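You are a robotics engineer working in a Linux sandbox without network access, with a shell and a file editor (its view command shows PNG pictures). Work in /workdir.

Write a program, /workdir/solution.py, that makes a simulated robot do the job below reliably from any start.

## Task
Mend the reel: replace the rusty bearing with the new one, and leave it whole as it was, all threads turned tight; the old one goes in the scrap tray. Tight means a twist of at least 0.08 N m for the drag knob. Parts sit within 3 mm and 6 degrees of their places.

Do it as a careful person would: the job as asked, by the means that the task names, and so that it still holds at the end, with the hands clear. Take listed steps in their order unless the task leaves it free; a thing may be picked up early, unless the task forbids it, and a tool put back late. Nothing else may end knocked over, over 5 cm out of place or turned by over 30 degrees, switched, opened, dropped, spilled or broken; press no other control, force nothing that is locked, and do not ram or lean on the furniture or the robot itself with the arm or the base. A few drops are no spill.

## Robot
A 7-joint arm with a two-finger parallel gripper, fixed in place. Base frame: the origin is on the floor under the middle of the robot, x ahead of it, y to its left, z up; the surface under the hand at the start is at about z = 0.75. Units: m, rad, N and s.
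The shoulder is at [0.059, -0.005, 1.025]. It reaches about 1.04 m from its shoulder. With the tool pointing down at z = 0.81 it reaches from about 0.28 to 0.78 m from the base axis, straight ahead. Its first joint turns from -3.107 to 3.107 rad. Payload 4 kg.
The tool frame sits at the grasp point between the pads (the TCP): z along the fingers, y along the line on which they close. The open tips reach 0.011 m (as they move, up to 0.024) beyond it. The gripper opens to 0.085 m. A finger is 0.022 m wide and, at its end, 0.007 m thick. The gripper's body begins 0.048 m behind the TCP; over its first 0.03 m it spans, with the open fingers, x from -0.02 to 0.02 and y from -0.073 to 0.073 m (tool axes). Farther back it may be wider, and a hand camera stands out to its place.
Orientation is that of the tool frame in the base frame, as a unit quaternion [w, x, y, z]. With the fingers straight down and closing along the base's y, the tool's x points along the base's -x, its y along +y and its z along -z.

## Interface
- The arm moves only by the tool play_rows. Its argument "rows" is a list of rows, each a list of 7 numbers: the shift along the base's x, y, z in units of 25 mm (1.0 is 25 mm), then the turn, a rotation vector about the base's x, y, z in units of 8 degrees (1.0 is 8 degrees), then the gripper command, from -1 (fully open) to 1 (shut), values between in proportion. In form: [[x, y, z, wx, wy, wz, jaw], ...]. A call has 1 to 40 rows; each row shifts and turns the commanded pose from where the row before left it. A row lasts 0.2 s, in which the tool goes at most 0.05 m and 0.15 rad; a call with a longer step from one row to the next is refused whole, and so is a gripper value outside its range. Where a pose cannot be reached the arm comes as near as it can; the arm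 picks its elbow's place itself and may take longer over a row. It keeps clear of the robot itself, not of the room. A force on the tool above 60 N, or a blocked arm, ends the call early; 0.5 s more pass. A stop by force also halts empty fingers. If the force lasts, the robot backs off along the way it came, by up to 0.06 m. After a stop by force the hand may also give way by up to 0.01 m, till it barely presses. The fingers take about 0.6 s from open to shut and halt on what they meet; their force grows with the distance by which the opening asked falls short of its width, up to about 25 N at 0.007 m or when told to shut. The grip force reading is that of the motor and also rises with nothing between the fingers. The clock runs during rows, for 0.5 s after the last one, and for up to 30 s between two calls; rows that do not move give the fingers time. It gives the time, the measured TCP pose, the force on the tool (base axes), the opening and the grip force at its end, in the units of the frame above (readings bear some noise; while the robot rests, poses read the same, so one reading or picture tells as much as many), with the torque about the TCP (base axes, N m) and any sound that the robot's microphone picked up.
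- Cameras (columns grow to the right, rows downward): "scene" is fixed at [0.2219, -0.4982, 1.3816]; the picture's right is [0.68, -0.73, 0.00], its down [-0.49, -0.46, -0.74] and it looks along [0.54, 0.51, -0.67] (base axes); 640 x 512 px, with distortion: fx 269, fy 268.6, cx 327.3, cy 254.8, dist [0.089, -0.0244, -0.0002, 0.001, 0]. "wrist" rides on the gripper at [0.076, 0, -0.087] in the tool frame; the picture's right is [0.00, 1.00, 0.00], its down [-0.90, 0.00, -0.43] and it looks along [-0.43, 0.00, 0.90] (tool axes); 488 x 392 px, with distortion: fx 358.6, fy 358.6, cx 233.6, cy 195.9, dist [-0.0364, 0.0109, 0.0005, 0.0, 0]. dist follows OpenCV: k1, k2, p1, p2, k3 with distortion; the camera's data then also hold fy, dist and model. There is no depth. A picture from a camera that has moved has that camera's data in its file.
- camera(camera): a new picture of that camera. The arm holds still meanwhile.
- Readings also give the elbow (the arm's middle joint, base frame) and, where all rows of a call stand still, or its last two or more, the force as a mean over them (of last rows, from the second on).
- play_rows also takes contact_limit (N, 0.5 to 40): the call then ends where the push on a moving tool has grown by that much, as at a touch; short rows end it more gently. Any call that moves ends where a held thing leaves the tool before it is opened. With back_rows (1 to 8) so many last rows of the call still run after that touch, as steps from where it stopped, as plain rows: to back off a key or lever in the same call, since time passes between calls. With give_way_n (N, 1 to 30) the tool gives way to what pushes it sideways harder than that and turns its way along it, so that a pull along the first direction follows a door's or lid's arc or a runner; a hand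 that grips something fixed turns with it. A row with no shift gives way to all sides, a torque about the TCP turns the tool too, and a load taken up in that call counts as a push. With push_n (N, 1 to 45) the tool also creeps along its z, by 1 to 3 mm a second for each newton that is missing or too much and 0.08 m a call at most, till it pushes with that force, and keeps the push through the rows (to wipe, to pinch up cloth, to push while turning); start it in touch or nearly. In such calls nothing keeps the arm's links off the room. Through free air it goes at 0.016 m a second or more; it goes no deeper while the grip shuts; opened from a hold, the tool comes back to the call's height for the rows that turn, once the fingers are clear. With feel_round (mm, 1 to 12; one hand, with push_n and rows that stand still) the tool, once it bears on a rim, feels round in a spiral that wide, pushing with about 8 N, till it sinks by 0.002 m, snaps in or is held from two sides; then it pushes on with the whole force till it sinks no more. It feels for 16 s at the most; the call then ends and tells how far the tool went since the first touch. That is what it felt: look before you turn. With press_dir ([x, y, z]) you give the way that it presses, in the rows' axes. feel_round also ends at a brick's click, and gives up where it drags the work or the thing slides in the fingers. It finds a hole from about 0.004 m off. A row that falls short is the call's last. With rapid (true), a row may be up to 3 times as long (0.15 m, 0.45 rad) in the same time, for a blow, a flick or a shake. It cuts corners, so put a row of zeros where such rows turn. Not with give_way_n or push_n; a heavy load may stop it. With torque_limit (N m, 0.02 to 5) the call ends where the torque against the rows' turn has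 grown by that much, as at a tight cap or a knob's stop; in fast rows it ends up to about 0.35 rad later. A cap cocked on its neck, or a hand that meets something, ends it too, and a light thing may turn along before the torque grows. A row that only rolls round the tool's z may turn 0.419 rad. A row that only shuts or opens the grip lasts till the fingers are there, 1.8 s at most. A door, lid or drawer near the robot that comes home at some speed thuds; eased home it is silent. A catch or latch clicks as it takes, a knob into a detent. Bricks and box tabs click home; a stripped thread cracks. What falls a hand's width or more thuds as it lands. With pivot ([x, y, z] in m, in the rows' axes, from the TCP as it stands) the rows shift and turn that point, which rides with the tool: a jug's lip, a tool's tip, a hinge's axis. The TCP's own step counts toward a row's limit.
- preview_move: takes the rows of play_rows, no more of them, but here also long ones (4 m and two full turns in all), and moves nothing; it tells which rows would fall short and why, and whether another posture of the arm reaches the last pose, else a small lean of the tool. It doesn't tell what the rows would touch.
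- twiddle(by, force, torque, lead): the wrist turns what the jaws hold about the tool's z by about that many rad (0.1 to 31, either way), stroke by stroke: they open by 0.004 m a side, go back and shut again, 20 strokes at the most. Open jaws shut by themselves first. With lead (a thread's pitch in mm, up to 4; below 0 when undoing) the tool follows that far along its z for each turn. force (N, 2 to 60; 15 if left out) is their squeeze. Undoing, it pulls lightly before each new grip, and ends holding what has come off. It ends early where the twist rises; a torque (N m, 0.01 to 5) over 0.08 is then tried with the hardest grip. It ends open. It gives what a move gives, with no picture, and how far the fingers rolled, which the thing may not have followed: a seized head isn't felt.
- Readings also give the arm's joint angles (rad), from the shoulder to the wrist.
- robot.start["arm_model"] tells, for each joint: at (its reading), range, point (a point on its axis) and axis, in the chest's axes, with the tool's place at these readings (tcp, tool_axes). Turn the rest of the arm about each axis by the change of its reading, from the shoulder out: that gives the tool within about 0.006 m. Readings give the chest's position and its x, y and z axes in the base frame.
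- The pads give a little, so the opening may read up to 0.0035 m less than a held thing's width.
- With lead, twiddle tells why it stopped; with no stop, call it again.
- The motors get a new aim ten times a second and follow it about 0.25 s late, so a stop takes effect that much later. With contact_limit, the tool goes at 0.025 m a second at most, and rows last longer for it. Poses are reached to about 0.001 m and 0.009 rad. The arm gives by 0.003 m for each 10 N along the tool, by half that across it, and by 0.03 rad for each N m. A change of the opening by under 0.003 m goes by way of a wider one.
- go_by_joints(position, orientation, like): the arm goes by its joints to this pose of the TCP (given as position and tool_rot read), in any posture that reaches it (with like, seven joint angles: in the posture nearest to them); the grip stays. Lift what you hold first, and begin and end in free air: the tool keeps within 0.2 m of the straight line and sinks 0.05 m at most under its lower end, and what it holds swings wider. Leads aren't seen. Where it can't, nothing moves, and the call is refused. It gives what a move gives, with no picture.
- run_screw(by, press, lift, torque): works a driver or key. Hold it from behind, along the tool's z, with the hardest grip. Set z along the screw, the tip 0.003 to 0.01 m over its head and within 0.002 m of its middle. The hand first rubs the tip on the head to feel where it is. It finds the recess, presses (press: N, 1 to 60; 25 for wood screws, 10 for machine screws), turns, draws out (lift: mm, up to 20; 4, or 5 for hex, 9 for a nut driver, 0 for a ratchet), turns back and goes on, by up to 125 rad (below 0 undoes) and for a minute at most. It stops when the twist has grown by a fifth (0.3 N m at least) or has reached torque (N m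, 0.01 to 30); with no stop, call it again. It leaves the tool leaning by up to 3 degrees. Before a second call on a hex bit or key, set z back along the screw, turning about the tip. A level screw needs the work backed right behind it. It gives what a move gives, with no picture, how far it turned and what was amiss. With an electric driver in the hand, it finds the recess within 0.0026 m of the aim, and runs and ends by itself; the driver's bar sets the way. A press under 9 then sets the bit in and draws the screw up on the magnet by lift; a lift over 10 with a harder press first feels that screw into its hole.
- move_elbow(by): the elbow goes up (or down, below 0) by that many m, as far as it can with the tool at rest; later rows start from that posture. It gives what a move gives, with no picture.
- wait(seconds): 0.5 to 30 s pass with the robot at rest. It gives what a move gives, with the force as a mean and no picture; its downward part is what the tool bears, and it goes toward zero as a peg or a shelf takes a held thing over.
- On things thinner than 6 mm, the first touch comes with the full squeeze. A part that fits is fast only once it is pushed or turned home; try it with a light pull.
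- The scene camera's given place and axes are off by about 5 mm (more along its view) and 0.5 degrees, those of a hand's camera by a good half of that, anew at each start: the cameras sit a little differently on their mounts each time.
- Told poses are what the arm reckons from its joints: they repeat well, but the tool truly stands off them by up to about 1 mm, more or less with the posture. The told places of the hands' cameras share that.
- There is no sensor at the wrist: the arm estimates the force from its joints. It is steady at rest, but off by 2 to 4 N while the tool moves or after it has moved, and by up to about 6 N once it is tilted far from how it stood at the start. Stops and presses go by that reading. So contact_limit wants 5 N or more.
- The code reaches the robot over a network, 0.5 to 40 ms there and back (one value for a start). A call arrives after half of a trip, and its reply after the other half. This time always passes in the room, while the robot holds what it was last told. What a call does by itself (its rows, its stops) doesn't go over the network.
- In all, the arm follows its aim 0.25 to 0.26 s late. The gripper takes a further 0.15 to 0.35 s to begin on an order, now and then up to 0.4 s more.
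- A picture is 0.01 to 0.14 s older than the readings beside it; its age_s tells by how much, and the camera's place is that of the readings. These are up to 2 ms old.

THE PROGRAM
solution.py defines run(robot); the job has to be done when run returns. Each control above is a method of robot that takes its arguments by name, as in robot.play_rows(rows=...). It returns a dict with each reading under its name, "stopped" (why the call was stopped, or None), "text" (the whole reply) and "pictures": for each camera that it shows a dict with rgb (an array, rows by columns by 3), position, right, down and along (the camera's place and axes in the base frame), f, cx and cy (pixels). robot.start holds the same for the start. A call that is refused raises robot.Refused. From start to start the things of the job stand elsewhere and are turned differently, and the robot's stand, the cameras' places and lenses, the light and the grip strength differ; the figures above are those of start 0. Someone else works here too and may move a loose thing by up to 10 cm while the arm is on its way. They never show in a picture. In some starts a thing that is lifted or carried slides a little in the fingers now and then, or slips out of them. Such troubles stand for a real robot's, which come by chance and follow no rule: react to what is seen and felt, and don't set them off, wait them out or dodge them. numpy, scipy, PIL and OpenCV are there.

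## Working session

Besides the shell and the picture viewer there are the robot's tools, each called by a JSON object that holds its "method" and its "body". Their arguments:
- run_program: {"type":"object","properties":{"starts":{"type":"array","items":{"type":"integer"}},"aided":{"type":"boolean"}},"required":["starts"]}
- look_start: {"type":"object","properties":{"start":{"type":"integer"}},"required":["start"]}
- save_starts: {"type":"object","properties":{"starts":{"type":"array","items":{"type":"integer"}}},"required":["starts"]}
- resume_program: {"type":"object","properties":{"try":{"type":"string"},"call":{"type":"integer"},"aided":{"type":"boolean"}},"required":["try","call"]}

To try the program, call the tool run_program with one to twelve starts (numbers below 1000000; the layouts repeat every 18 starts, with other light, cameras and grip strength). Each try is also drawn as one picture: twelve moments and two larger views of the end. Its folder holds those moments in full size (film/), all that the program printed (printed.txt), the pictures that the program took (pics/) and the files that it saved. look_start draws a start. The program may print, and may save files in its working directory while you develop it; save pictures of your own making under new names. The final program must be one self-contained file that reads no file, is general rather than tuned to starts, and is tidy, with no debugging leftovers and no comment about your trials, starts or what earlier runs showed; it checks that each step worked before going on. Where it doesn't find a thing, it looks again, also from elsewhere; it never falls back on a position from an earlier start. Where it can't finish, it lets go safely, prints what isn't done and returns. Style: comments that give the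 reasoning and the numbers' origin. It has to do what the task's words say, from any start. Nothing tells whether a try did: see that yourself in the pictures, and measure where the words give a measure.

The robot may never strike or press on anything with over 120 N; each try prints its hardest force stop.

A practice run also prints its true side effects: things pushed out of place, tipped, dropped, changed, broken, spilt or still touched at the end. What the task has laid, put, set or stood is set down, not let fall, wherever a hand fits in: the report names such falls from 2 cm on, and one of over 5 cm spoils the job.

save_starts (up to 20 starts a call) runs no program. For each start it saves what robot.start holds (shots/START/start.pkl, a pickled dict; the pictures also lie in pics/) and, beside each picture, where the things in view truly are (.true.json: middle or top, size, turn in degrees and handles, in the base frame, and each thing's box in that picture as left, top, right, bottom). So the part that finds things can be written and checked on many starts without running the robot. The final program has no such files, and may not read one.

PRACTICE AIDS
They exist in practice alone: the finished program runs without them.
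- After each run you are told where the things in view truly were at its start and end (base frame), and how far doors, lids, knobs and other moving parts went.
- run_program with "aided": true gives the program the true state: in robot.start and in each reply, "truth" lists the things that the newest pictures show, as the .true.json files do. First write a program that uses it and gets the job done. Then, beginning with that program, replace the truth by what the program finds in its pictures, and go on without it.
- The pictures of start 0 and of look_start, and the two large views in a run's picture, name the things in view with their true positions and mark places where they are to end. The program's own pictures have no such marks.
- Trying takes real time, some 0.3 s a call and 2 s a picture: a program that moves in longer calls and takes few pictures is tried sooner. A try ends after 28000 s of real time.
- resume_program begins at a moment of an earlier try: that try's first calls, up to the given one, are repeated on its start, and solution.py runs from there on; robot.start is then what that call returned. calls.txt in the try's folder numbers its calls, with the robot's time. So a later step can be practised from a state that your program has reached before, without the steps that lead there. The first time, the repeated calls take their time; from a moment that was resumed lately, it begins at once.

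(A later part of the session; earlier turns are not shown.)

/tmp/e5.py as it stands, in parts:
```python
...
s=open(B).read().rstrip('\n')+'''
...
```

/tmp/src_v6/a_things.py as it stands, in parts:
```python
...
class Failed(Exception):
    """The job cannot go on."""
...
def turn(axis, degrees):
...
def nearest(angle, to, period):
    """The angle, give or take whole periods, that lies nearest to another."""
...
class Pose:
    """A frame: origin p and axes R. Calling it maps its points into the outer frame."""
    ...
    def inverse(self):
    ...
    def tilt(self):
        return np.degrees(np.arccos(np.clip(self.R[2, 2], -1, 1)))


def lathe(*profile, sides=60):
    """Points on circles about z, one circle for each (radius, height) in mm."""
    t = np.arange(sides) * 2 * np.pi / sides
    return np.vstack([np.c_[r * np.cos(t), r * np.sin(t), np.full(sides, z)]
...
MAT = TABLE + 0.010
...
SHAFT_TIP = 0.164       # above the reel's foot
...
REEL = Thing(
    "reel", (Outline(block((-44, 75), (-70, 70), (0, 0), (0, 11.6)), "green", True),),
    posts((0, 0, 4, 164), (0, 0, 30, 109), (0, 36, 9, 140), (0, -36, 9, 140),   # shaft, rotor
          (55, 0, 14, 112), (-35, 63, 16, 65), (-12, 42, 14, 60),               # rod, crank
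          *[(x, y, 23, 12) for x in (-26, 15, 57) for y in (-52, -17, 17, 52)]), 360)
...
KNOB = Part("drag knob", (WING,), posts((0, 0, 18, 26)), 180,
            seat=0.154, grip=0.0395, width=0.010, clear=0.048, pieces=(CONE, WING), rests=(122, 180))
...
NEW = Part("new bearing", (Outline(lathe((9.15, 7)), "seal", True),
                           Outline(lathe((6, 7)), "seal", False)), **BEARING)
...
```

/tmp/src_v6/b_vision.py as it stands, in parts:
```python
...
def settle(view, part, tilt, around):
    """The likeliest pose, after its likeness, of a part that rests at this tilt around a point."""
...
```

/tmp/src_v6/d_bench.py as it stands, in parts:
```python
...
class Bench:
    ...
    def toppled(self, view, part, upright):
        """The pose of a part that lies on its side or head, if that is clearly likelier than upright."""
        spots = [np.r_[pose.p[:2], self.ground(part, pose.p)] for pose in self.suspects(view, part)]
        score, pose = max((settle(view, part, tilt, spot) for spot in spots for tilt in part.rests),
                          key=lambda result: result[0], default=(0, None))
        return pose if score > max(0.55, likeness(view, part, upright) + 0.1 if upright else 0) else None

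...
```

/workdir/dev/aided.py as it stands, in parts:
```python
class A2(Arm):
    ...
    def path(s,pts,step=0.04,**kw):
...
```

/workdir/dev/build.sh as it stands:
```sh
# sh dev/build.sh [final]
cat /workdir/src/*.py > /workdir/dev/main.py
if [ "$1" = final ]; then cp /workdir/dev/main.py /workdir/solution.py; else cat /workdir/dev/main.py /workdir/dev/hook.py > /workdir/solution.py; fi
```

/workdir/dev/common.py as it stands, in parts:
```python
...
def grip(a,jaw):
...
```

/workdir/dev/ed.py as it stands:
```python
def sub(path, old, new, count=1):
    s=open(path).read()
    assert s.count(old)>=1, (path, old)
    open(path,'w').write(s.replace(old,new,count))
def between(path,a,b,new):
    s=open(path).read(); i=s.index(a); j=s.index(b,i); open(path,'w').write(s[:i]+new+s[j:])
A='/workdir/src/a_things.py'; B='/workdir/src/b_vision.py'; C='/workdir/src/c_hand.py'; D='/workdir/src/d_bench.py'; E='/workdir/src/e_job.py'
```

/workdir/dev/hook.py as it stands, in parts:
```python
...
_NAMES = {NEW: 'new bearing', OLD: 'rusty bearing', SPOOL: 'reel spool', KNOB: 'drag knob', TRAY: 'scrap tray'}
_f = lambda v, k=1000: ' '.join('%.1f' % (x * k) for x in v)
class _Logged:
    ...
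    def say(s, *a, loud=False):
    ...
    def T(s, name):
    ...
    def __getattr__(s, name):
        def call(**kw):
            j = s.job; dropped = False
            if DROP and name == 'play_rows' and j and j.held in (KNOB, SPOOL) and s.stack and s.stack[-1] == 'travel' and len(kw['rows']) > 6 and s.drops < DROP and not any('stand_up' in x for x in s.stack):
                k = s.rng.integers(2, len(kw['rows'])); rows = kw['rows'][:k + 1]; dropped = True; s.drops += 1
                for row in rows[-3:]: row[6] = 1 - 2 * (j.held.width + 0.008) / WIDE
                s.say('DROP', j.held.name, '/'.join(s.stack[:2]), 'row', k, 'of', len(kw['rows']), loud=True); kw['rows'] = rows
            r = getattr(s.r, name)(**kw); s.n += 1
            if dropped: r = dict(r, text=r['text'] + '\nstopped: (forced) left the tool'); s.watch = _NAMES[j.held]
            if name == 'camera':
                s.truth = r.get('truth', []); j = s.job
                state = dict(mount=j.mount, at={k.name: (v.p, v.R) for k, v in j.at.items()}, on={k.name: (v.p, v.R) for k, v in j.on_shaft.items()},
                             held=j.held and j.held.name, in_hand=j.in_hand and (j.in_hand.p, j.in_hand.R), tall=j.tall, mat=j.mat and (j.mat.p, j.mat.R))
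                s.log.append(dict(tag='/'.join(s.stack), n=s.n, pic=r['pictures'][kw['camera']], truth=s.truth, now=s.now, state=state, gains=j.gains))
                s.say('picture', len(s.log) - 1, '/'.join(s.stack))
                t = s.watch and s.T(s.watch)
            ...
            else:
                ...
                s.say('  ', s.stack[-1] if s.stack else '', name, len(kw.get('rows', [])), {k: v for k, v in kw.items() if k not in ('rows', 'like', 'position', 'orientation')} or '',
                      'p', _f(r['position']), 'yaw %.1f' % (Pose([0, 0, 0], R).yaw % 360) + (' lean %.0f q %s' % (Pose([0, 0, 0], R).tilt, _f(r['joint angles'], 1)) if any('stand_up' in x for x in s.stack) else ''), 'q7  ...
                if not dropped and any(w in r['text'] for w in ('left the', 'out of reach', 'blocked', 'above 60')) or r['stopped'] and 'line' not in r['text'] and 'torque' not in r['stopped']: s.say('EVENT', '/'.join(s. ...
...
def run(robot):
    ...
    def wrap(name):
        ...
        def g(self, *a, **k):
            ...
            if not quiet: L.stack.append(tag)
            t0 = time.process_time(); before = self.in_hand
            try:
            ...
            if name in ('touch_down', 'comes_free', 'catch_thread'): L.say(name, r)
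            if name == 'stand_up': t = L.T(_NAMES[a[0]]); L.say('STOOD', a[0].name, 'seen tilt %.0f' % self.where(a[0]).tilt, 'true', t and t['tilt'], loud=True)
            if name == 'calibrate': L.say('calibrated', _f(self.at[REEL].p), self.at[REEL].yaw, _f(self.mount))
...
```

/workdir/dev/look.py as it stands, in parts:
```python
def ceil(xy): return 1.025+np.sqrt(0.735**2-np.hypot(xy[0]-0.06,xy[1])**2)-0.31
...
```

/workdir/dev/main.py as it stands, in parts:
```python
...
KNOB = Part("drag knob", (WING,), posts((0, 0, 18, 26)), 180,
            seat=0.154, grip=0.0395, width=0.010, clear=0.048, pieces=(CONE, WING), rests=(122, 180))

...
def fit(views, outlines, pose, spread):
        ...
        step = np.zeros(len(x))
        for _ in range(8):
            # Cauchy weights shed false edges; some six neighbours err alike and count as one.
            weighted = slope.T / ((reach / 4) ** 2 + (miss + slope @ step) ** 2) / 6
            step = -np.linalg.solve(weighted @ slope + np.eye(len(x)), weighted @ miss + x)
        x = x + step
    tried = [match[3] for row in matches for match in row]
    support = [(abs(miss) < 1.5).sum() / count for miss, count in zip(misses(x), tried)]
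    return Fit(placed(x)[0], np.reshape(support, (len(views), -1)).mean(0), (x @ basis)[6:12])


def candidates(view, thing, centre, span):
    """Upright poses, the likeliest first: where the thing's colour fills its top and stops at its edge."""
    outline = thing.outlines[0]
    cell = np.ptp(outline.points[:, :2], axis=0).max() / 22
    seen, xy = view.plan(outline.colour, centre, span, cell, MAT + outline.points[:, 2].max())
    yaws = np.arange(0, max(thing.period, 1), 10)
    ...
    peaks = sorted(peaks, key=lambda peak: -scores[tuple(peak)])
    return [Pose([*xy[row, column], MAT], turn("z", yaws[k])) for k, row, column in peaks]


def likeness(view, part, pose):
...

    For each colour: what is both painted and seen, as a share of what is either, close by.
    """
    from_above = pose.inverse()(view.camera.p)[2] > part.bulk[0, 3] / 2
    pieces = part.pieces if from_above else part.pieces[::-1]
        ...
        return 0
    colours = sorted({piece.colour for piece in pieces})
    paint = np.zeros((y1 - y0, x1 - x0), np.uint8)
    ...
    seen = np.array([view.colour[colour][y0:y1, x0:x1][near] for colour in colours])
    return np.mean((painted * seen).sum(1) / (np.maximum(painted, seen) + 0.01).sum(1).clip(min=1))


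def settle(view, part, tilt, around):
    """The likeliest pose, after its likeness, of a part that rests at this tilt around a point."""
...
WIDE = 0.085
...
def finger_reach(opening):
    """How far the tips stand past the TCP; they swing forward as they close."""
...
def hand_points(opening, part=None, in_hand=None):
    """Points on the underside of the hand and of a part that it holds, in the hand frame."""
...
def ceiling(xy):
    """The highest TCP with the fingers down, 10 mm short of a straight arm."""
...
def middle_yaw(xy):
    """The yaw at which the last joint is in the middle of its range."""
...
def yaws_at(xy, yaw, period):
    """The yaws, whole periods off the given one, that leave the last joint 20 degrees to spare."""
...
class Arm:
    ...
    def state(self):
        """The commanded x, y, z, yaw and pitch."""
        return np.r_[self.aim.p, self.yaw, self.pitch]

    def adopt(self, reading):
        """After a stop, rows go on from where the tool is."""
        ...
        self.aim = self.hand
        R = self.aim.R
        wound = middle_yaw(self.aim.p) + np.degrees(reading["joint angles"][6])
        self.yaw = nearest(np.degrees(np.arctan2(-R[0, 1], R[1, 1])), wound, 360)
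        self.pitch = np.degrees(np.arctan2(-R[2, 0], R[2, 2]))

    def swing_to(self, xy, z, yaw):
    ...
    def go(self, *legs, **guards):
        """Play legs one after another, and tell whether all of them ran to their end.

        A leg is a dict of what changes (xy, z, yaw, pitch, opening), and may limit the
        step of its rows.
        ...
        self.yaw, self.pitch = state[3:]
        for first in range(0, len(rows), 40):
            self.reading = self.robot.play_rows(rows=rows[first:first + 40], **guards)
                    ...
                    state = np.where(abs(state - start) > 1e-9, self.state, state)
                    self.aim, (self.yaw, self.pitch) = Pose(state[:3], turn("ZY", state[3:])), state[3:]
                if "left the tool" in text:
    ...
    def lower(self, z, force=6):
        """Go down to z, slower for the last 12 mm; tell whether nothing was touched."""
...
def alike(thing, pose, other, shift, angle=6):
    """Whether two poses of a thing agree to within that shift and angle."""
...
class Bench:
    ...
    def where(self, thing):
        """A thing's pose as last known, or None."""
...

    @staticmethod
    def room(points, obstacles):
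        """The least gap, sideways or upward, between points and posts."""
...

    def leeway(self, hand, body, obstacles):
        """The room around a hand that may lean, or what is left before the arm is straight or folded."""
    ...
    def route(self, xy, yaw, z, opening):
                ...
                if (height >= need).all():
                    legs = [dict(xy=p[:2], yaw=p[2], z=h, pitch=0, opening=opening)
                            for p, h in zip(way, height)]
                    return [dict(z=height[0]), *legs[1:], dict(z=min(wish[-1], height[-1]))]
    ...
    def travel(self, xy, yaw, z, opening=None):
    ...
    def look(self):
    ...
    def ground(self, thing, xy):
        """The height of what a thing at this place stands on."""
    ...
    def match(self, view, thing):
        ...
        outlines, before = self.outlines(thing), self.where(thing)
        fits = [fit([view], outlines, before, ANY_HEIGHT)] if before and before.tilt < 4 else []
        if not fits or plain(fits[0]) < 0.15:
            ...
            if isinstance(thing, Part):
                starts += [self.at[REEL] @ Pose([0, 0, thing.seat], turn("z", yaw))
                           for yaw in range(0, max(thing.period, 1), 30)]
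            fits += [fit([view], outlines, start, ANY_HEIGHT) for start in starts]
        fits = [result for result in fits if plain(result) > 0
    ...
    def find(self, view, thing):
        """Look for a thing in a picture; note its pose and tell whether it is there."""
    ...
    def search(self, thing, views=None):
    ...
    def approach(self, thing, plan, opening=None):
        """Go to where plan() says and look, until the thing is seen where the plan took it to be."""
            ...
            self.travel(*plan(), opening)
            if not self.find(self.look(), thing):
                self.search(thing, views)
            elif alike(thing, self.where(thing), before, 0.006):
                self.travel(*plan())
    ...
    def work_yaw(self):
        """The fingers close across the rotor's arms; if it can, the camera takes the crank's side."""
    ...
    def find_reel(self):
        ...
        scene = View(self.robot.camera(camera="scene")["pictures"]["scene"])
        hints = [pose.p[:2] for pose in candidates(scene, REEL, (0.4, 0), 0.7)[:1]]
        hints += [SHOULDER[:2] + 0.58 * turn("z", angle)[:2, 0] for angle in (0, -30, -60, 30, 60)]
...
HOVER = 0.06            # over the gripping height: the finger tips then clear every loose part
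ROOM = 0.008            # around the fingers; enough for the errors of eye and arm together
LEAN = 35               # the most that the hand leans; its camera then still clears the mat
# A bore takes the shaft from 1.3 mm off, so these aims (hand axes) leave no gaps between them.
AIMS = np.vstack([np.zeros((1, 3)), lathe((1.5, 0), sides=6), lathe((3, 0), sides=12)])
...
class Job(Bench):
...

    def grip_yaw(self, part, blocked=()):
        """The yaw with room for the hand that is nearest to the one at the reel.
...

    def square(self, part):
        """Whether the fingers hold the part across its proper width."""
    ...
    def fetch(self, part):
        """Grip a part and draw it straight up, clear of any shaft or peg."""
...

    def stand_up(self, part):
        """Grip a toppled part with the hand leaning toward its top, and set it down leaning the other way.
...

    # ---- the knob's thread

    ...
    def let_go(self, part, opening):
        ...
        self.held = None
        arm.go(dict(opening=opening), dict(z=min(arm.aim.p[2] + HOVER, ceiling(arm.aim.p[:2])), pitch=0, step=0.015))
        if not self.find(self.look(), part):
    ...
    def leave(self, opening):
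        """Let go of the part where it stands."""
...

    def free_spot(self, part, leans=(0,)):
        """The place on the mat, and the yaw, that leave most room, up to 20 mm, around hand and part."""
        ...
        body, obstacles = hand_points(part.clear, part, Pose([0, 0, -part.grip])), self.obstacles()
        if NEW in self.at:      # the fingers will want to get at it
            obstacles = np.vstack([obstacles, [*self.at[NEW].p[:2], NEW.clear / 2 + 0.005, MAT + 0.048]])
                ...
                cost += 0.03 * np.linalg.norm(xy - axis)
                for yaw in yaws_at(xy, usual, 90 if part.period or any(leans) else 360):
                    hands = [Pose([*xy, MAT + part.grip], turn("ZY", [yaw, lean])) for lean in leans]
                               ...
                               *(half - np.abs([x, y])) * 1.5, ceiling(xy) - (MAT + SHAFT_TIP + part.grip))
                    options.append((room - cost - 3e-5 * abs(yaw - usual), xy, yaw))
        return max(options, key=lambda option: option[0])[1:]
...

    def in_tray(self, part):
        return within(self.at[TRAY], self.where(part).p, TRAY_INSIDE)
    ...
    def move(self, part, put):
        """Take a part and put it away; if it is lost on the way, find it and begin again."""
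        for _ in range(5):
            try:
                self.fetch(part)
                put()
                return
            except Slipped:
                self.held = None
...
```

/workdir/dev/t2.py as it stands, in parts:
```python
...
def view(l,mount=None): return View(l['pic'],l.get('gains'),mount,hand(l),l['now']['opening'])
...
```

```bash
cd /workdir && cat > /tmp/e.py <<'EOF'
import sys; sys.path.insert(0,'dev')
from ed import *
# --- arm without pitch
sub(C,'''        """The commanded x, y, z, yaw and pitch."""
        return np.r_[self.aim.p, self.yaw, self.pitch]''','''        """The commanded x, y, z and yaw; the fingers always point down."""
        return np.r_[self.aim.p, self.yaw]''')
sub(C,'''        R = self.aim.R
        wound = middle_yaw(self.aim.p) + np.degrees(reading["joint angles"][6])
        self.yaw = nearest(np.degrees(np.arctan2(-R[0, 1], R[1, 1])), wound, 360)
        self.pitch = np.degrees(np.arctan2(-R[2, 0], R[2, 2]))
''','''        self.yaw = nearest(self.aim.yaw, middle_yaw(self.aim.p) + np.degrees(reading["joint angles"][6]), 360)
''')
between(C,'''        A leg is a dict of what changes''','''        for first in range(0, len(rows), 40):''','''        A leg is a dict of what changes (xy, z, yaw, opening), and may limit the step of its rows.
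        """
        rows = []
        start = state = self.state
        if not np.allclose(self.aim.R, turn("z", self.yaw), rtol=0, atol=1e-6):
            legs = ({}, *legs)      # a first row takes out the lean left by a stop
        for leg in legs:
            goal = np.r_[leg.get("xy", state[:2]), leg.get("z", state[2]), leg.get("yaw", state[3])]
            self.opening = leg.get("opening", self.opening)
            shift = np.linalg.norm(goal[:3] - state[:3])
            # A row may turn 8.6 degrees, or 24 if it does nothing else.
            count = max(shift / leg.get("step", 0.04), abs(goal[3] - state[3]) / (8 if shift else 22.5))
            for pose in np.linspace(state, goal, max(1, int(np.ceil(count - 1e-6))) + 1)[1:]:
                aim = Pose(pose[:3], turn("z", pose[3]))
                twist = Rotation.from_matrix(aim.R @ self.aim.R.T).as_rotvec(degrees=True)
                row = np.r_[(aim.p - self.aim.p) / 0.025, twist / 8, 1 - 2 * self.opening / WIDE]
                rows.append(row.round(7).tolist())
                self.aim = aim
            state = goal
        self.yaw = state[3]
''')
sub(C,'''self.aim, (self.yaw, self.pitch) = Pose(state[:3], turn("ZY", state[3:])), state[3:]''','''self.aim, self.yaw = Pose(state[:3], turn("z", state[3])), state[3]''')
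# --- bench
between(D,'''    def leeway(self''','''    @staticmethod
    def floor(''','')
sub(D,'''                    legs = [dict(xy=p[:2], yaw=p[2], z=h, pitch=0, opening=opening)
                            for p, h in zip(way, height)]''','''                    legs = [dict(xy=p[:2], yaw=p[2], z=h, opening=opening) for p, h in zip(way, height)]''')
sub(D,'''                starts += [self.at[REEL] @ Pose([0, 0, thing.seat], turn("z", yaw))
                           for yaw in range(0, max(thing.period, 1), 30)]
''','''                seat = self.at[REEL] @ Pose([0, 0, thing.seat])
                starts += [seat @ Pose([0, 0, 0], turn("z", yaw)) for yaw in range(0, max(thing.period, 1), 30)]
                starts += candidates(view, thing, seat.p, 0.06)[:1]     # it may have slipped onto the reel
''')
sub(D,'''candidates(scene, REEL, (0.4, 0), 0.7)''','''candidates(scene, REEL, (0.4, 0, MAT), 0.7)''')
sub(B,'''    """Upright poses, the likeliest first: where the thing's colour fills its top and stops at its edge."""''','''    """Upright poses level with centre, the likeliest first: where a colour fills the thing's top and no more."""''')
sub(B,'''cell, MAT + outline.points[:, 2].max())''','''cell, centre[2] + outline.points[:, 2].max())''')
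sub(B,'''Pose([*xy[row, column], MAT], turn("z", yaws[k]))''','''Pose([*xy[row, column], centre[2]], turn("z", yaws[k]))''')
sub(B,'''    For each colour: what is both painted and seen, as a share of what is either, close by.
''','''    For each colour: what is both painted and seen, as a share of what is either, close by.
    A colour of which only a sliver shows counts for less.
''')
sub(B,'''    return np.mean((painted * seen).sum(1) / (np.maximum(painted, seen) + 0.01).sum(1).clip(min=1))''','''    either = np.maximum(painted, seen).sum(1) + 1
    return np.average((painted * seen).sum(1) / either, weights=np.sqrt(either))''')
sub(A,'''        return np.degrees(np.arccos(np.clip(self.R[2, 2], -1, 1)))
''','''        return np.degrees(np.arccos(np.clip(self.R[2, 2], -1, 1)))

    @property
    def upright(self):
        return self.tilt < 45
''')
sub(D,'''            if not self.find(self.look(), thing):
                self.search(thing, views)
''','''            if not self.find(self.look(), thing) and before.upright:    # a toppled knob may hide its wing
                self.search(thing, views)
''')
sub(D,"if before and before.tilt < 4 else []","if before and before.upright else []")
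# --- job
sub(E,'''LEAN = 35               # the most that the hand leans; its camera then still clears the mat
''','')
between(E,'''    def grip_yaw(self''','''    def square(self''','''    def grip_point(self, part):
        """Where the TCP holds a loose part; one that has toppled is taken by the rim of its underside."""
        pose = self.where(part)
        rise = part.grip if pose.upright else finger_reach(2 * part.bulk[0, 2]) - 0.005
        return np.r_[pose.p[:2], max(pose.p[2] + rise, self.ground(part, pose.p) + finger_reach(part.width) + 0.001)]

    def grip_yaw(self, part, blocked):
        """The yaw with room for the hand that is nearest to the one at the reel.

        The closing fingers turn the knob's wing square from up to 30 degrees off. At any
        other yaw they hold it by its ends, which only serves to carry it to a better place.
        """
        pose, usual = self.where(part), self.work_yaw()
        if part in self.on_shaft:
            return min(yaws_at(pose.p, pose.yaw, 180), key=lambda y: abs(y - usual)) if part.period else usual
        square, period = (pose.yaw, part.period) if pose.upright else (pose.yaw + 90, 180)
        tcp, obstacles, fingers = self.grip_point(part), self.obstacles(without=part), hand_points(part.clear)

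        def merit(yaw):
            room = self.room(Pose(tcp, turn("z", yaw))(fingers), obstacles)
            skew = period and abs(yaw - nearest(square, yaw, period))
            return (min(room, ROOM) - np.interp(skew, (0, 30, 45), (0, 0.002, 0.005))
                    - 0.01 * sum(abs(yaw - other) < 25 for other in blocked) - 1e-6 * abs(yaw - usual))

        return max(yaws_at(pose.p, square if period else usual, 15), key=merit)

    def reach_for(self, part):
        """Bring the open fingers down around a part."""
        def plan():
            tcp = self.grip_point(part)
            return tcp[:2], self.grip_yaw(part, blocked), tcp[2] + HOVER

        arm, blocked = self.arm, []
        for _ in range(6):
            self.approach(part, plan, part.clear)
            pose, above = self.where(part), arm.aim.p[2]
            if not arm.lower(self.grip_point(part)[2]):
                blocked.append(arm.yaw)
            elif part in self.on_shaft or not pose.upright:
                return
            elif self.find(self.look(), part) and alike(part, self.where(part), pose, 0.003):   # it is still there
                return
            arm.go(dict(z=above, step=0.015))
        raise Failed(f"the fingers do not get round the {part.name}")

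    def close_on(self, part, opening=0):
        self.arm.go(dict(opening=opening))
        seen = self.arm.hand.inverse() @ self.where(part)
        by_ends = part is KNOB and part not in self.on_shaft and 0.014 < self.arm.reading["opening"] < 0.039
        if by_ends or not seen.upright:
            self.in_hand = Pose(seen.p * [1, 0, 1], seen.R)
        elif self.square(part):
            self.in_hand = Pose(seen.p * [1, 0, 1])
        else:
            raise Slipped

''')
between(E,'''    def stand_up(self''','''    # ---- the knob's thread''','')
sub(E,'''ceiling(arm.aim.p[:2])), pitch=0, step=0.015))''','''ceiling(arm.aim.p[:2])), step=0.015))''')
between(E,'''    def free_spot(self''','''        if NEW in self.at:      # the fingers''','''    def free_spot(self, part, slide=0):
        """The place on the mat, and the yaw, that leave most room, up to 20 mm, around hand and part.

        With slide, the room has to last while the hand goes that far along its x.
        """
        axis, usual, obstacles = self.at[REEL].p[:2], self.work_yaw(), self.obstacles()
        in_hand = self.in_hand if slide else Pose([0, 0, -part.grip])
        body = hand_points(part.clear, part, in_hand) + [0, 0, MAT - in_hand.p[2]]
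''')
between(E,'''                for yaw in yaws_at(xy, usual, 90 if''','''                    options.append(''','''                for yaw in yaws_at(xy, usual, 90 if part.period or slide else 360):
                    room = min(0.02, ceiling(xy) - (MAT + SHAFT_TIP + part.grip))
                    for shift in {0, slide}:
                        hand = Pose([*xy, 0], turn("z", yaw)) @ Pose([shift, 0, 0])
                        inside = half - abs(self.mat.inverse()(hand.p)[:2])
                        room = min(room, self.room(hand(body), obstacles), *inside * 1.5)
''')
sub(E,'''    def in_tray(self, part):''','''    def stand_up(self):
        """Roll a toppled part over its rim: pressed on the mat and drawn along, it turns in a light grip.

        From 40 degrees it rocks upright by itself. One that stood on its head needs a second go.
        """
        arm, part, top = self.arm, self.held, self.in_hand.R[:, 2]
        slide = np.copysign(1.15 * part.bulk[0, 2] * (1 - top[2]), -top[0])     # the rim's arc, and some slack
        self.travel(*self.free_spot(part, slide), MAT + 0.11)
        arm.lower(MAT + finger_reach(0))
        arm.go(dict(opening=arm.reading["opening"] - 0.0025))
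        arm.go(dict(xy=arm.aim(np.array([slide, 0, 0]))[:2], step=0.0015), push_n=8)
        arm.adopt(arm.reading)
        self.leave(part.clear)

    def in_tray(self, part):''')
sub(E,'''        for _ in range(5):
            try:
                self.fetch(part)
                put()
                return
''','''        for _ in range(8):
            try:
                self.fetch(part)
                if self.in_hand.upright:
                    return put()
                self.stand_up()
''')
EOF
python3 /tmp/e.py && grep -n "product\|pitch\|WRIST\|ARM\b" src/*.py; sed -i 's/^from itertools import product\n//' src/a_things.py; sed -i '/^from itertools import product$/d' src/a_things.py; sh dev/build.sh; python3 -m pyflakes dev/main.py 2>&1 | head; python3 dev/t18.py 'runs/021*' 1 16 | tail -14 | cut -c1-200
```

```text
src/a_things.py:14:from itertools import product
python3.13: No module named pyflakes
021_start131 14:t122/122 e1  15:t122/122 e1  16:t180/114 e9  17:t180/122 e6  18:t122/122 e1  19:t122/122 e1  20:t180/122 e6  21:t122/122 e1  22:t180/122 e6  23:t122/122 e1  24:t180/122 e6  26:t122/122
021_start132 7:t122/122 e1  8:t122/122 e2  9:t122/122 e1  10:t122/122 e1  11:t122/121 e101  12:t122/122 e1  13:t122/122 e1  14:t122/122 e1 2.0s
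021_start133 14:t180/180 e3  15:t180/180 e2  16:t180/180 e2  17:t180/180 e2  18:t180/180 e2  19:t180/180 e2  20:t180/180 e3  21:t180/180 e3  22:t180/180 e2  23:t180/180 e3  24:t0/180 e2  25:t180/180 e
021_start134 7:t122/122 e2  8:t122/122 e1  9:t122/122 e1  10:t122/122 e3  11:t122/122 e2  12:t122/122 e2  13:t122/122 e1  14:t122/122 e2  15:t122/122 e2 1.9s
021_start137 7:-  8:-  10:-  11:-  13:t180/180 e1  14:-  16:t180/180 e1  17:t180/180 e1 2.7s
021_start138 19:t122/122 e2 2.9s
Counter({('drag knob', 'right'): 30, ('spool', 'right'): 14, ('drag knob', 'wrong'): 7, ('drag knob', 'none'): 5, ('spool', 'wrong'): 1})
```

```bash
cd /workdir && python3 /tmp/t.py | sed 's/np.float[0-9]*//g'; python3 dev/t18.py 'runs/030_start15[0-5]' 0 10 | tail -8 | cut -c1-200
```

```text
031_start130 14 1 [((0.76), 180, [422.0, -295.0, 808.0]), ((0.27), 90, [411.0, -316.0, 789.0])] None
031_start130 15 8 [((0.87), 180, [421.0, -294.0, 808.0]), ((0.46), 90, [551.0, -48.0, 779.0])] 0.83
031_start130 16 1 [((0.7), 180, [422.0, -295.0, 808.0]), ((0.39), 90, [430.0, -292.0, 789.0])] None
031_start130 17 1 [((0.77), 180, [422.0, -295.0, 808.0]), ((0.27), 90, [412.0, -319.0, 789.0])] 0.7
031_start130 22 1 [((0.66), 180, [421.0, -294.0, 808.0]), ((0.28), 90, [426.0, -318.0, 789.0])] None
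031_start130 23 1 [((0.75), 180, [422.0, -295.0, 808.0]), ((0.27), 90, [421.0, -318.0, 789.0])] None
031_start131 10 8 [((0.62), 122, [542.0, -521.0, 783.0]), ((0.61), 122, [566.0, -522.0, 783.0])] None
031_start131 14 8 [((0.62), 122, [522.0, -346.0, 779.0]), ((0.52), 180, [522.0, -340.0, 776.0])] None
031_start131 15 8 [((0.64), 180, [521.0, -338.0, 776.0]), ((0.64), 180, [521.0, -338.0, 776.0])] None
031_start131 16 8 [((0.57), 180, [552.0, -570.0, 790.0]), ((0.53), 180, [568.0, -569.0, 790.0])] None
031_start137 7 8 [((0.49), 122, [612.0, -313.0, 779.0]), ((0.49), 122, [665.0, -327.0, 791.0])] 0.8
031_start137 8 8 [((0.6), 122, [623.0, -118.0, 779.0]), ((0.55), 122, [668.0, -29.0, 769.0])] 0.58
Counter({('drag knob', 'right'): 30, ('spool', 'right'): 30})
```

```bash
cd /workdir && python3 - <<'EOF'
import sys; sys.path.insert(0,'dev')
from ed import *
sub(B,'''    either = np.maximum(painted, seen).sum(1) + 1
    return np.average((painted * seen).sum(1) / either, weights=np.sqrt(either))''','''    overlap = (painted * seen).sum(1) / (np.maximum(painted, seen).sum(1) + 1)
    return np.average(overlap, weights=np.clip(painted.sum(1) / (painted.sum() + 1), 0.01, 0.25))''')
EOF
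sh dev/build.sh; python3 /tmp/t.py | sed 's/np.float[0-9]*//g';  python3 dev/t18.py 'runs/021*' 1 16 | tail -1; python3 dev/t18.py 'runs/031*' 1 16 | cut -c1-330
```

```text
031_start130 14 1 [((0.82), 180, [422.0, -295.0, 808.0]), ((0.22), 90, [411.0, -316.0, 789.0])] None
031_start130 15 8 [((0.86), 180, [421.0, -294.0, 808.0]), ((0.45), 90, [552.0, -49.0, 779.0])] 0.81
031_start130 16 1 [((0.74), 180, [421.0, -295.0, 808.0]), ((0.31), 90, [432.0, -290.0, 789.0])] None
031_start130 17 1 [((0.82), 180, [422.0, -295.0, 808.0]), ((0.22), 90, [414.0, -319.0, 789.0])] 0.73
031_start130 22 1 [((0.67), 180, [421.0, -294.0, 808.0]), ((0.27), 90, [430.0, -316.0, 789.0])] None
031_start130 23 1 [((0.81), 180, [422.0, -295.0, 808.0]), ((0.22), 90, [421.0, -318.0, 789.0])] None
031_start131 10 8 [((0.66), 122, [572.0, -521.0, 783.0]), ((0.65), 122, [542.0, -521.0, 783.0])] None
031_start131 14 8 [((0.62), 180, [522.0, -341.0, 776.0]), ((0.62), 180, [522.0, -341.0, 776.0])] None
031_start131 15 8 [((0.74), 180, [520.0, -338.0, 776.0]), ((0.74), 180, [520.0, -338.0, 776.0])] None
031_start131 16 8 [((0.53), 180, [554.0, -564.0, 790.0]), ((0.49), 180, [568.0, -569.0, 790.0])] None
031_start137 7 8 [((0.49), 122, [612.0, -313.0, 779.0]), ((0.48), 122, [663.0, -335.0, 779.0])] 0.81
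031_start137 8 8 [((0.59), 122, [623.0, -118.0, 779.0]), ((0.55), 122, [668.0, -29.0, 769.0])] 0.59
Counter({('drag knob', 'right'): 30, ('spool', 'right'): 13, ('drag knob', 'wrong'): 6, ('drag knob', 'none'): 6, ('spool', 'wrong'): 2})
031_start130 14:t180/180 e2  15:t0/180 e4  16:t180/180 e2  17:t0/180 e2  18:t180/180 e1  19:t0/180 e3  20:t180/180 e1  22:t180/180 e2  23:t180/180 e2  24:t180/180 e2  25:t180/180 e1  26:t0/180 e3  27:t180/180 e2  31:t180/180 e2 0.6s
031_start131 7:t180/122 e7  8:t122/122 e2  9:t122/122 e2  10:t122/122 e109  11:t122/122 e2  12:t122/122 e1  13:t122/122 e2  14:t180/122 e10  15:t180/122 e9  16:-  17:t122/122 e1  18:t180/122 e13 1.4s
031_start136 7:t122/122 e2  8:t122/122 e2 2.1s
031_start137 11:t122/122 e2  12:t122/122 e2  13:-  14:-  15:-  16:t122/122 e1  17:t180/122 e9  18:-  19:-  20:t122/122 e2  21:t180/122 e6  22:t122/122 e2  23:t180/122 e7  24:-  25:t122/122 e1  26:t180/122 e9 1.9s
Counter({('drag knob', 'right'): 14, ('spool', 'right'): 10, ('drag knob', 'wrong'): 9, ('drag knob', 'none'): 7, ('spool', 'wrong'): 4})
```

```bash
cd /workdir && grep -h LANDED runs/0*/trace.txt | awk '{print $4,$5,$NF}' | sort | uniq -c; python3 - <<'EOF'
import sys; sys.path.insert(0,'dev')
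from ed import *
sub(B,'''    overlap = (painted * seen).sum(1) / (np.maximum(painted, seen).sum(1) + 1)
    return np.average(overlap, weights=np.clip(painted.sum(1) / (painted.sum() + 1), 0.01, 0.25))''','''    either = np.maximum(painted, seen).sum(1) + 1
    return np.average((painted * seen).sum(1) / either, weights=np.minimum(either, painted.sum() / 4 + 1))''')
sub(A,"rests=(122, 180)","rests=(122,)")
EOF
sh dev/build.sh; python3 /tmp/t.py | sed 's/np.float[0-9]*//g';  python3 dev/t18.py 'runs/021*' 1 16 | tail -1; python3 dev/t18.py 'runs/031*' 1 16 | cut -c1-330
```

```text
     12 drag knob 0
      6 drag knob 122
      1 drag knob 14
      2 drag knob 180
      1 drag knob 27
     10 reel spool 0
      3 reel spool 180
      2 reel spool 94
031_start130 14 1 [((0.8), 180, [422.0, -295.0, 808.0]), ((0.22), 90, [411.0, -316.0, 789.0])] None
031_start130 15 8 [((0.89), 180, [421.0, -294.0, 808.0]), ((0.45), 90, [552.0, -49.0, 779.0])] 0.84
031_start130 16 1 [((0.7), 180, [422.0, -295.0, 808.0]), ((0.31), 90, [432.0, -290.0, 789.0])] None
031_start130 17 1 [((0.82), 180, [422.0, -295.0, 808.0]), ((0.22), 90, [414.0, -319.0, 789.0])] 0.73
031_start130 22 1 [((0.64), 180, [421.0, -294.0, 808.0]), ((0.27), 90, [430.0, -316.0, 789.0])] None
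031_start130 23 1 [((0.77), 180, [422.0, -295.0, 808.0]), ((0.22), 90, [421.0, -318.0, 789.0])] None
031_start131 10 8 [((0.64), 122, [542.0, -521.0, 783.0]), ((0.62), 122, [566.0, -521.0, 783.0])] None
031_start131 14 8 [((0.57), 122, [523.0, -346.0, 779.0]), ((0.37), 122, [524.0, -345.0, 769.0])] None
031_start131 15 8 [((0.41), 122, [526.0, -341.0, 769.0]), ((0.41), 122, [525.0, -340.0, 769.0])] None
031_start131 16 8 [((0.39), 122, [566.0, -560.0, 783.0]), ((0.38), 122, [541.0, -558.0, 779.0])] None
031_start137 7 8 [((0.48), 122, [612.0, -313.0, 779.0]), ((0.48), 122, [665.0, -327.0, 791.0])] 0.81
031_start137 8 8 [((0.59), 122, [623.0, -118.0, 779.0]), ((0.55), 122, [668.0, -29.0, 769.0])] 0.59
Counter({('drag knob', 'right'): 28, ('drag knob', 'none'): 14, ('spool', 'right'): 14, ('spool', 'wrong'): 1})
031_start130 14:t180/180 e2  15:t0/180 e4  16:t180/180 e2  17:t0/180 e2  18:t180/180 e1  19:t0/180 e3  20:t180/180 e1  22:t180/180 e2  23:t180/180 e2  24:t180/180 e2  25:t180/180 e1  26:t180/180 e2  27:t180/180 e2  31:t180/180 e2 0.9s
031_start131 7:t122/122 e3  8:t122/122 e2  9:t122/122 e2  10:t122/122 e99  11:t122/122 e2  12:t122/122 e1  13:t122/122 e2  14:t122/122 e1  15:-  16:-  17:t122/122 e1  18:t122/122 e1 1.4s
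031_start136 7:t122/122 e2  8:t122/122 e2 1.0s
031_start137 11:t122/122 e2  12:t122/122 e2  13:-  14:-  15:-  16:t122/122 e1  17:t122/122 e153  18:-  19:-  20:t122/122 e2  21:t122/122 e153  22:t122/122 e2  23:-  24:-  25:t122/122 e1  26:- 1.3s
Counter({('drag knob', 'right'): 17, ('spool', 'right'): 11, ('drag knob', 'none'): 10, ('spool', 'wrong'): 3, ('drag knob', 'wrong'): 3})
```

```bash
cd /workdir && python3 - <<'EOF'
import sys; sys.path.insert(0,'dev')
from ed import *
between(B,'''    colours = sorted({piece.colour''','''def settle(''','''    colours = [piece.colour for piece in pieces]
    paint = np.zeros((y1 - y0, x1 - x0), np.uint8)
    for colour, shape in zip(colours, shapes):
        hull = cv2.convexHull(np.int32((shape - [x0, y0]) * 16))
        cv2.fillConvexPoly(paint, hull, 1 + colours.index(colour), shift=4)
    near = cv2.dilate(paint, np.ones((2 * border + 1, 2 * border + 1))) > 0
    painted = np.array([paint[near] == 1 + colours.index(colour) for colour in colours])
    seen = np.array([view.colour[colour][y0:y1, x0:x1][near] for colour in colours])
    return np.mean((painted * seen).sum(1) / (np.maximum(painted, seen).sum(1) + 1))


''')
sub(B,'''    For each colour: what is both painted and seen, as a share of what is either, close by.
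    A colour of which only a sliver shows counts for less.
''','''    For each piece's colour: what is both painted and seen, as a share of what is either, close by.
''')
sub(A,"rests=(122,)","rests=(122, 180)")
sub(D,"score > max(0.55,","score > max(0.52,")
EOF
sh dev/build.sh; python3 /tmp/t.py | sed 's/np.float[0-9]*//g';  python3 dev/t18.py 'runs/021*' 1 16 | tail -1; python3 dev/t18.py 'runs/031*' 1 16 | cut -c1-330
```

```text
031_start130 14 1 [((0.58), 180, [422.0, -295.0, 808.0]), ((0.3), 90, [411.0, -316.0, 789.0])] None
031_start130 15 8 [((0.59), 180, [421.0, -294.0, 808.0]), ((0.38), 180, [523.0, -47.0, 798.0])] 0.56
031_start130 16 1 [((0.64), 180, [422.0, -295.0, 808.0]), ((0.41), 90, [432.0, -290.0, 789.0])] None
031_start130 17 1 [((0.57), 180, [422.0, -295.0, 808.0]), ((0.29), 90, [414.0, -319.0, 789.0])] 0.58
031_start130 22 1 [((0.64), 180, [421.0, -294.0, 808.0]), ((0.52), 90, [431.0, -299.0, 789.0])] None
031_start130 23 1 [((0.64), 180, [422.0, -295.0, 808.0]), ((0.29), 90, [421.0, -318.0, 789.0])] None
031_start131 10 8 [((0.46), 122, [601.0, -494.0, 783.0]), ((0.42), 122, [600.0, -481.0, 779.0])] None
031_start131 14 8 [((0.57), 122, [523.0, -346.0, 779.0]), ((0.43), 180, [524.0, -339.0, 776.0])] None
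031_start131 15 8 [((0.5), 180, [522.0, -336.0, 776.0]), ((0.49), 180, [524.0, -335.0, 776.0])] None
031_start131 16 8 [((0.41), 180, [553.0, -560.0, 790.0]), ((0.39), 122, [566.0, -560.0, 783.0])] None
031_start137 7 8 [((0.48), 122, [612.0, -313.0, 779.0]), ((0.48), 122, [665.0, -327.0, 791.0])] 0.81
031_start137 8 8 [((0.59), 122, [623.0, -118.0, 779.0]), ((0.55), 122, [668.0, -29.0, 769.0])] 0.59
Counter({('drag knob', 'right'): 31, ('spool', 'right'): 12, ('drag knob', 'none'): 10, ('spool', 'wrong'): 3, ('drag knob', 'wrong'): 1})
031_start130 14:t180/180 e2  15:t0/180 e4  16:t180/180 e2  17:t0/180 e2  18:t180/180 e1  19:t0/180 e3  20:t180/180 e1  22:t180/180 e2  23:t180/180 e2  24:t180/180 e2  25:t180/180 e1  26:t0/180 e3  27:t180/180 e1  31:t180/180 e2 1.0s
031_start131 7:t122/122 e3  8:t122/122 e2  9:t122/122 e2  10:-  11:t122/122 e2  12:t122/122 e1  13:t122/122 e2  14:t122/122 e1  15:-  16:-  17:t122/122 e1  18:t122/122 e1 2.0s
031_start136 7:t122/122 e2  8:t122/122 e2 1.6s
031_start137 11:t122/122 e2  12:t122/122 e2  13:t122/122 e1  14:-  15:-  16:t122/122 e1  17:-  18:-  19:-  20:t122/122 e2  21:t122/122 e1  22:t122/122 e2  23:-  24:-  25:t122/122 e1  26:- 1.7s
Counter({('drag knob', 'right'): 19, ('drag knob', 'none'): 11, ('spool', 'right'): 10, ('spool', 'wrong'): 4})
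```

```bash
cd /workdir && python3 - <<'EOF'
import sys; sys.path.insert(0,'dev')
from ed import *
H='dev/hook.py'
sub(H,""" + (' lean %.0f q %s' % (Pose([0, 0, 0], R).tilt, _f(r['joint angles'], 1)) if any('stand_up' in x for x in s.stack) else '')""","")
sub(H,"""            t0 = time.process_time(); before = self.in_hand""","""            t0 = time.process_time(); before = self.in_hand; part = self.held""")
sub(H,"""t = L.T(_NAMES[a[0]]); L.say('STOOD', a[0].name, 'seen tilt %.0f' % self.where(a[0]).tilt""","""t = L.T(_NAMES[part]); L.say('STOOD', part.name, 'seen tilt %.0f' % self.where(part).tilt""")
EOF
sh dev/build.sh; python3 -c "import ast;ast.parse(open('solution.py').read())"
```

```text
(no output)
```

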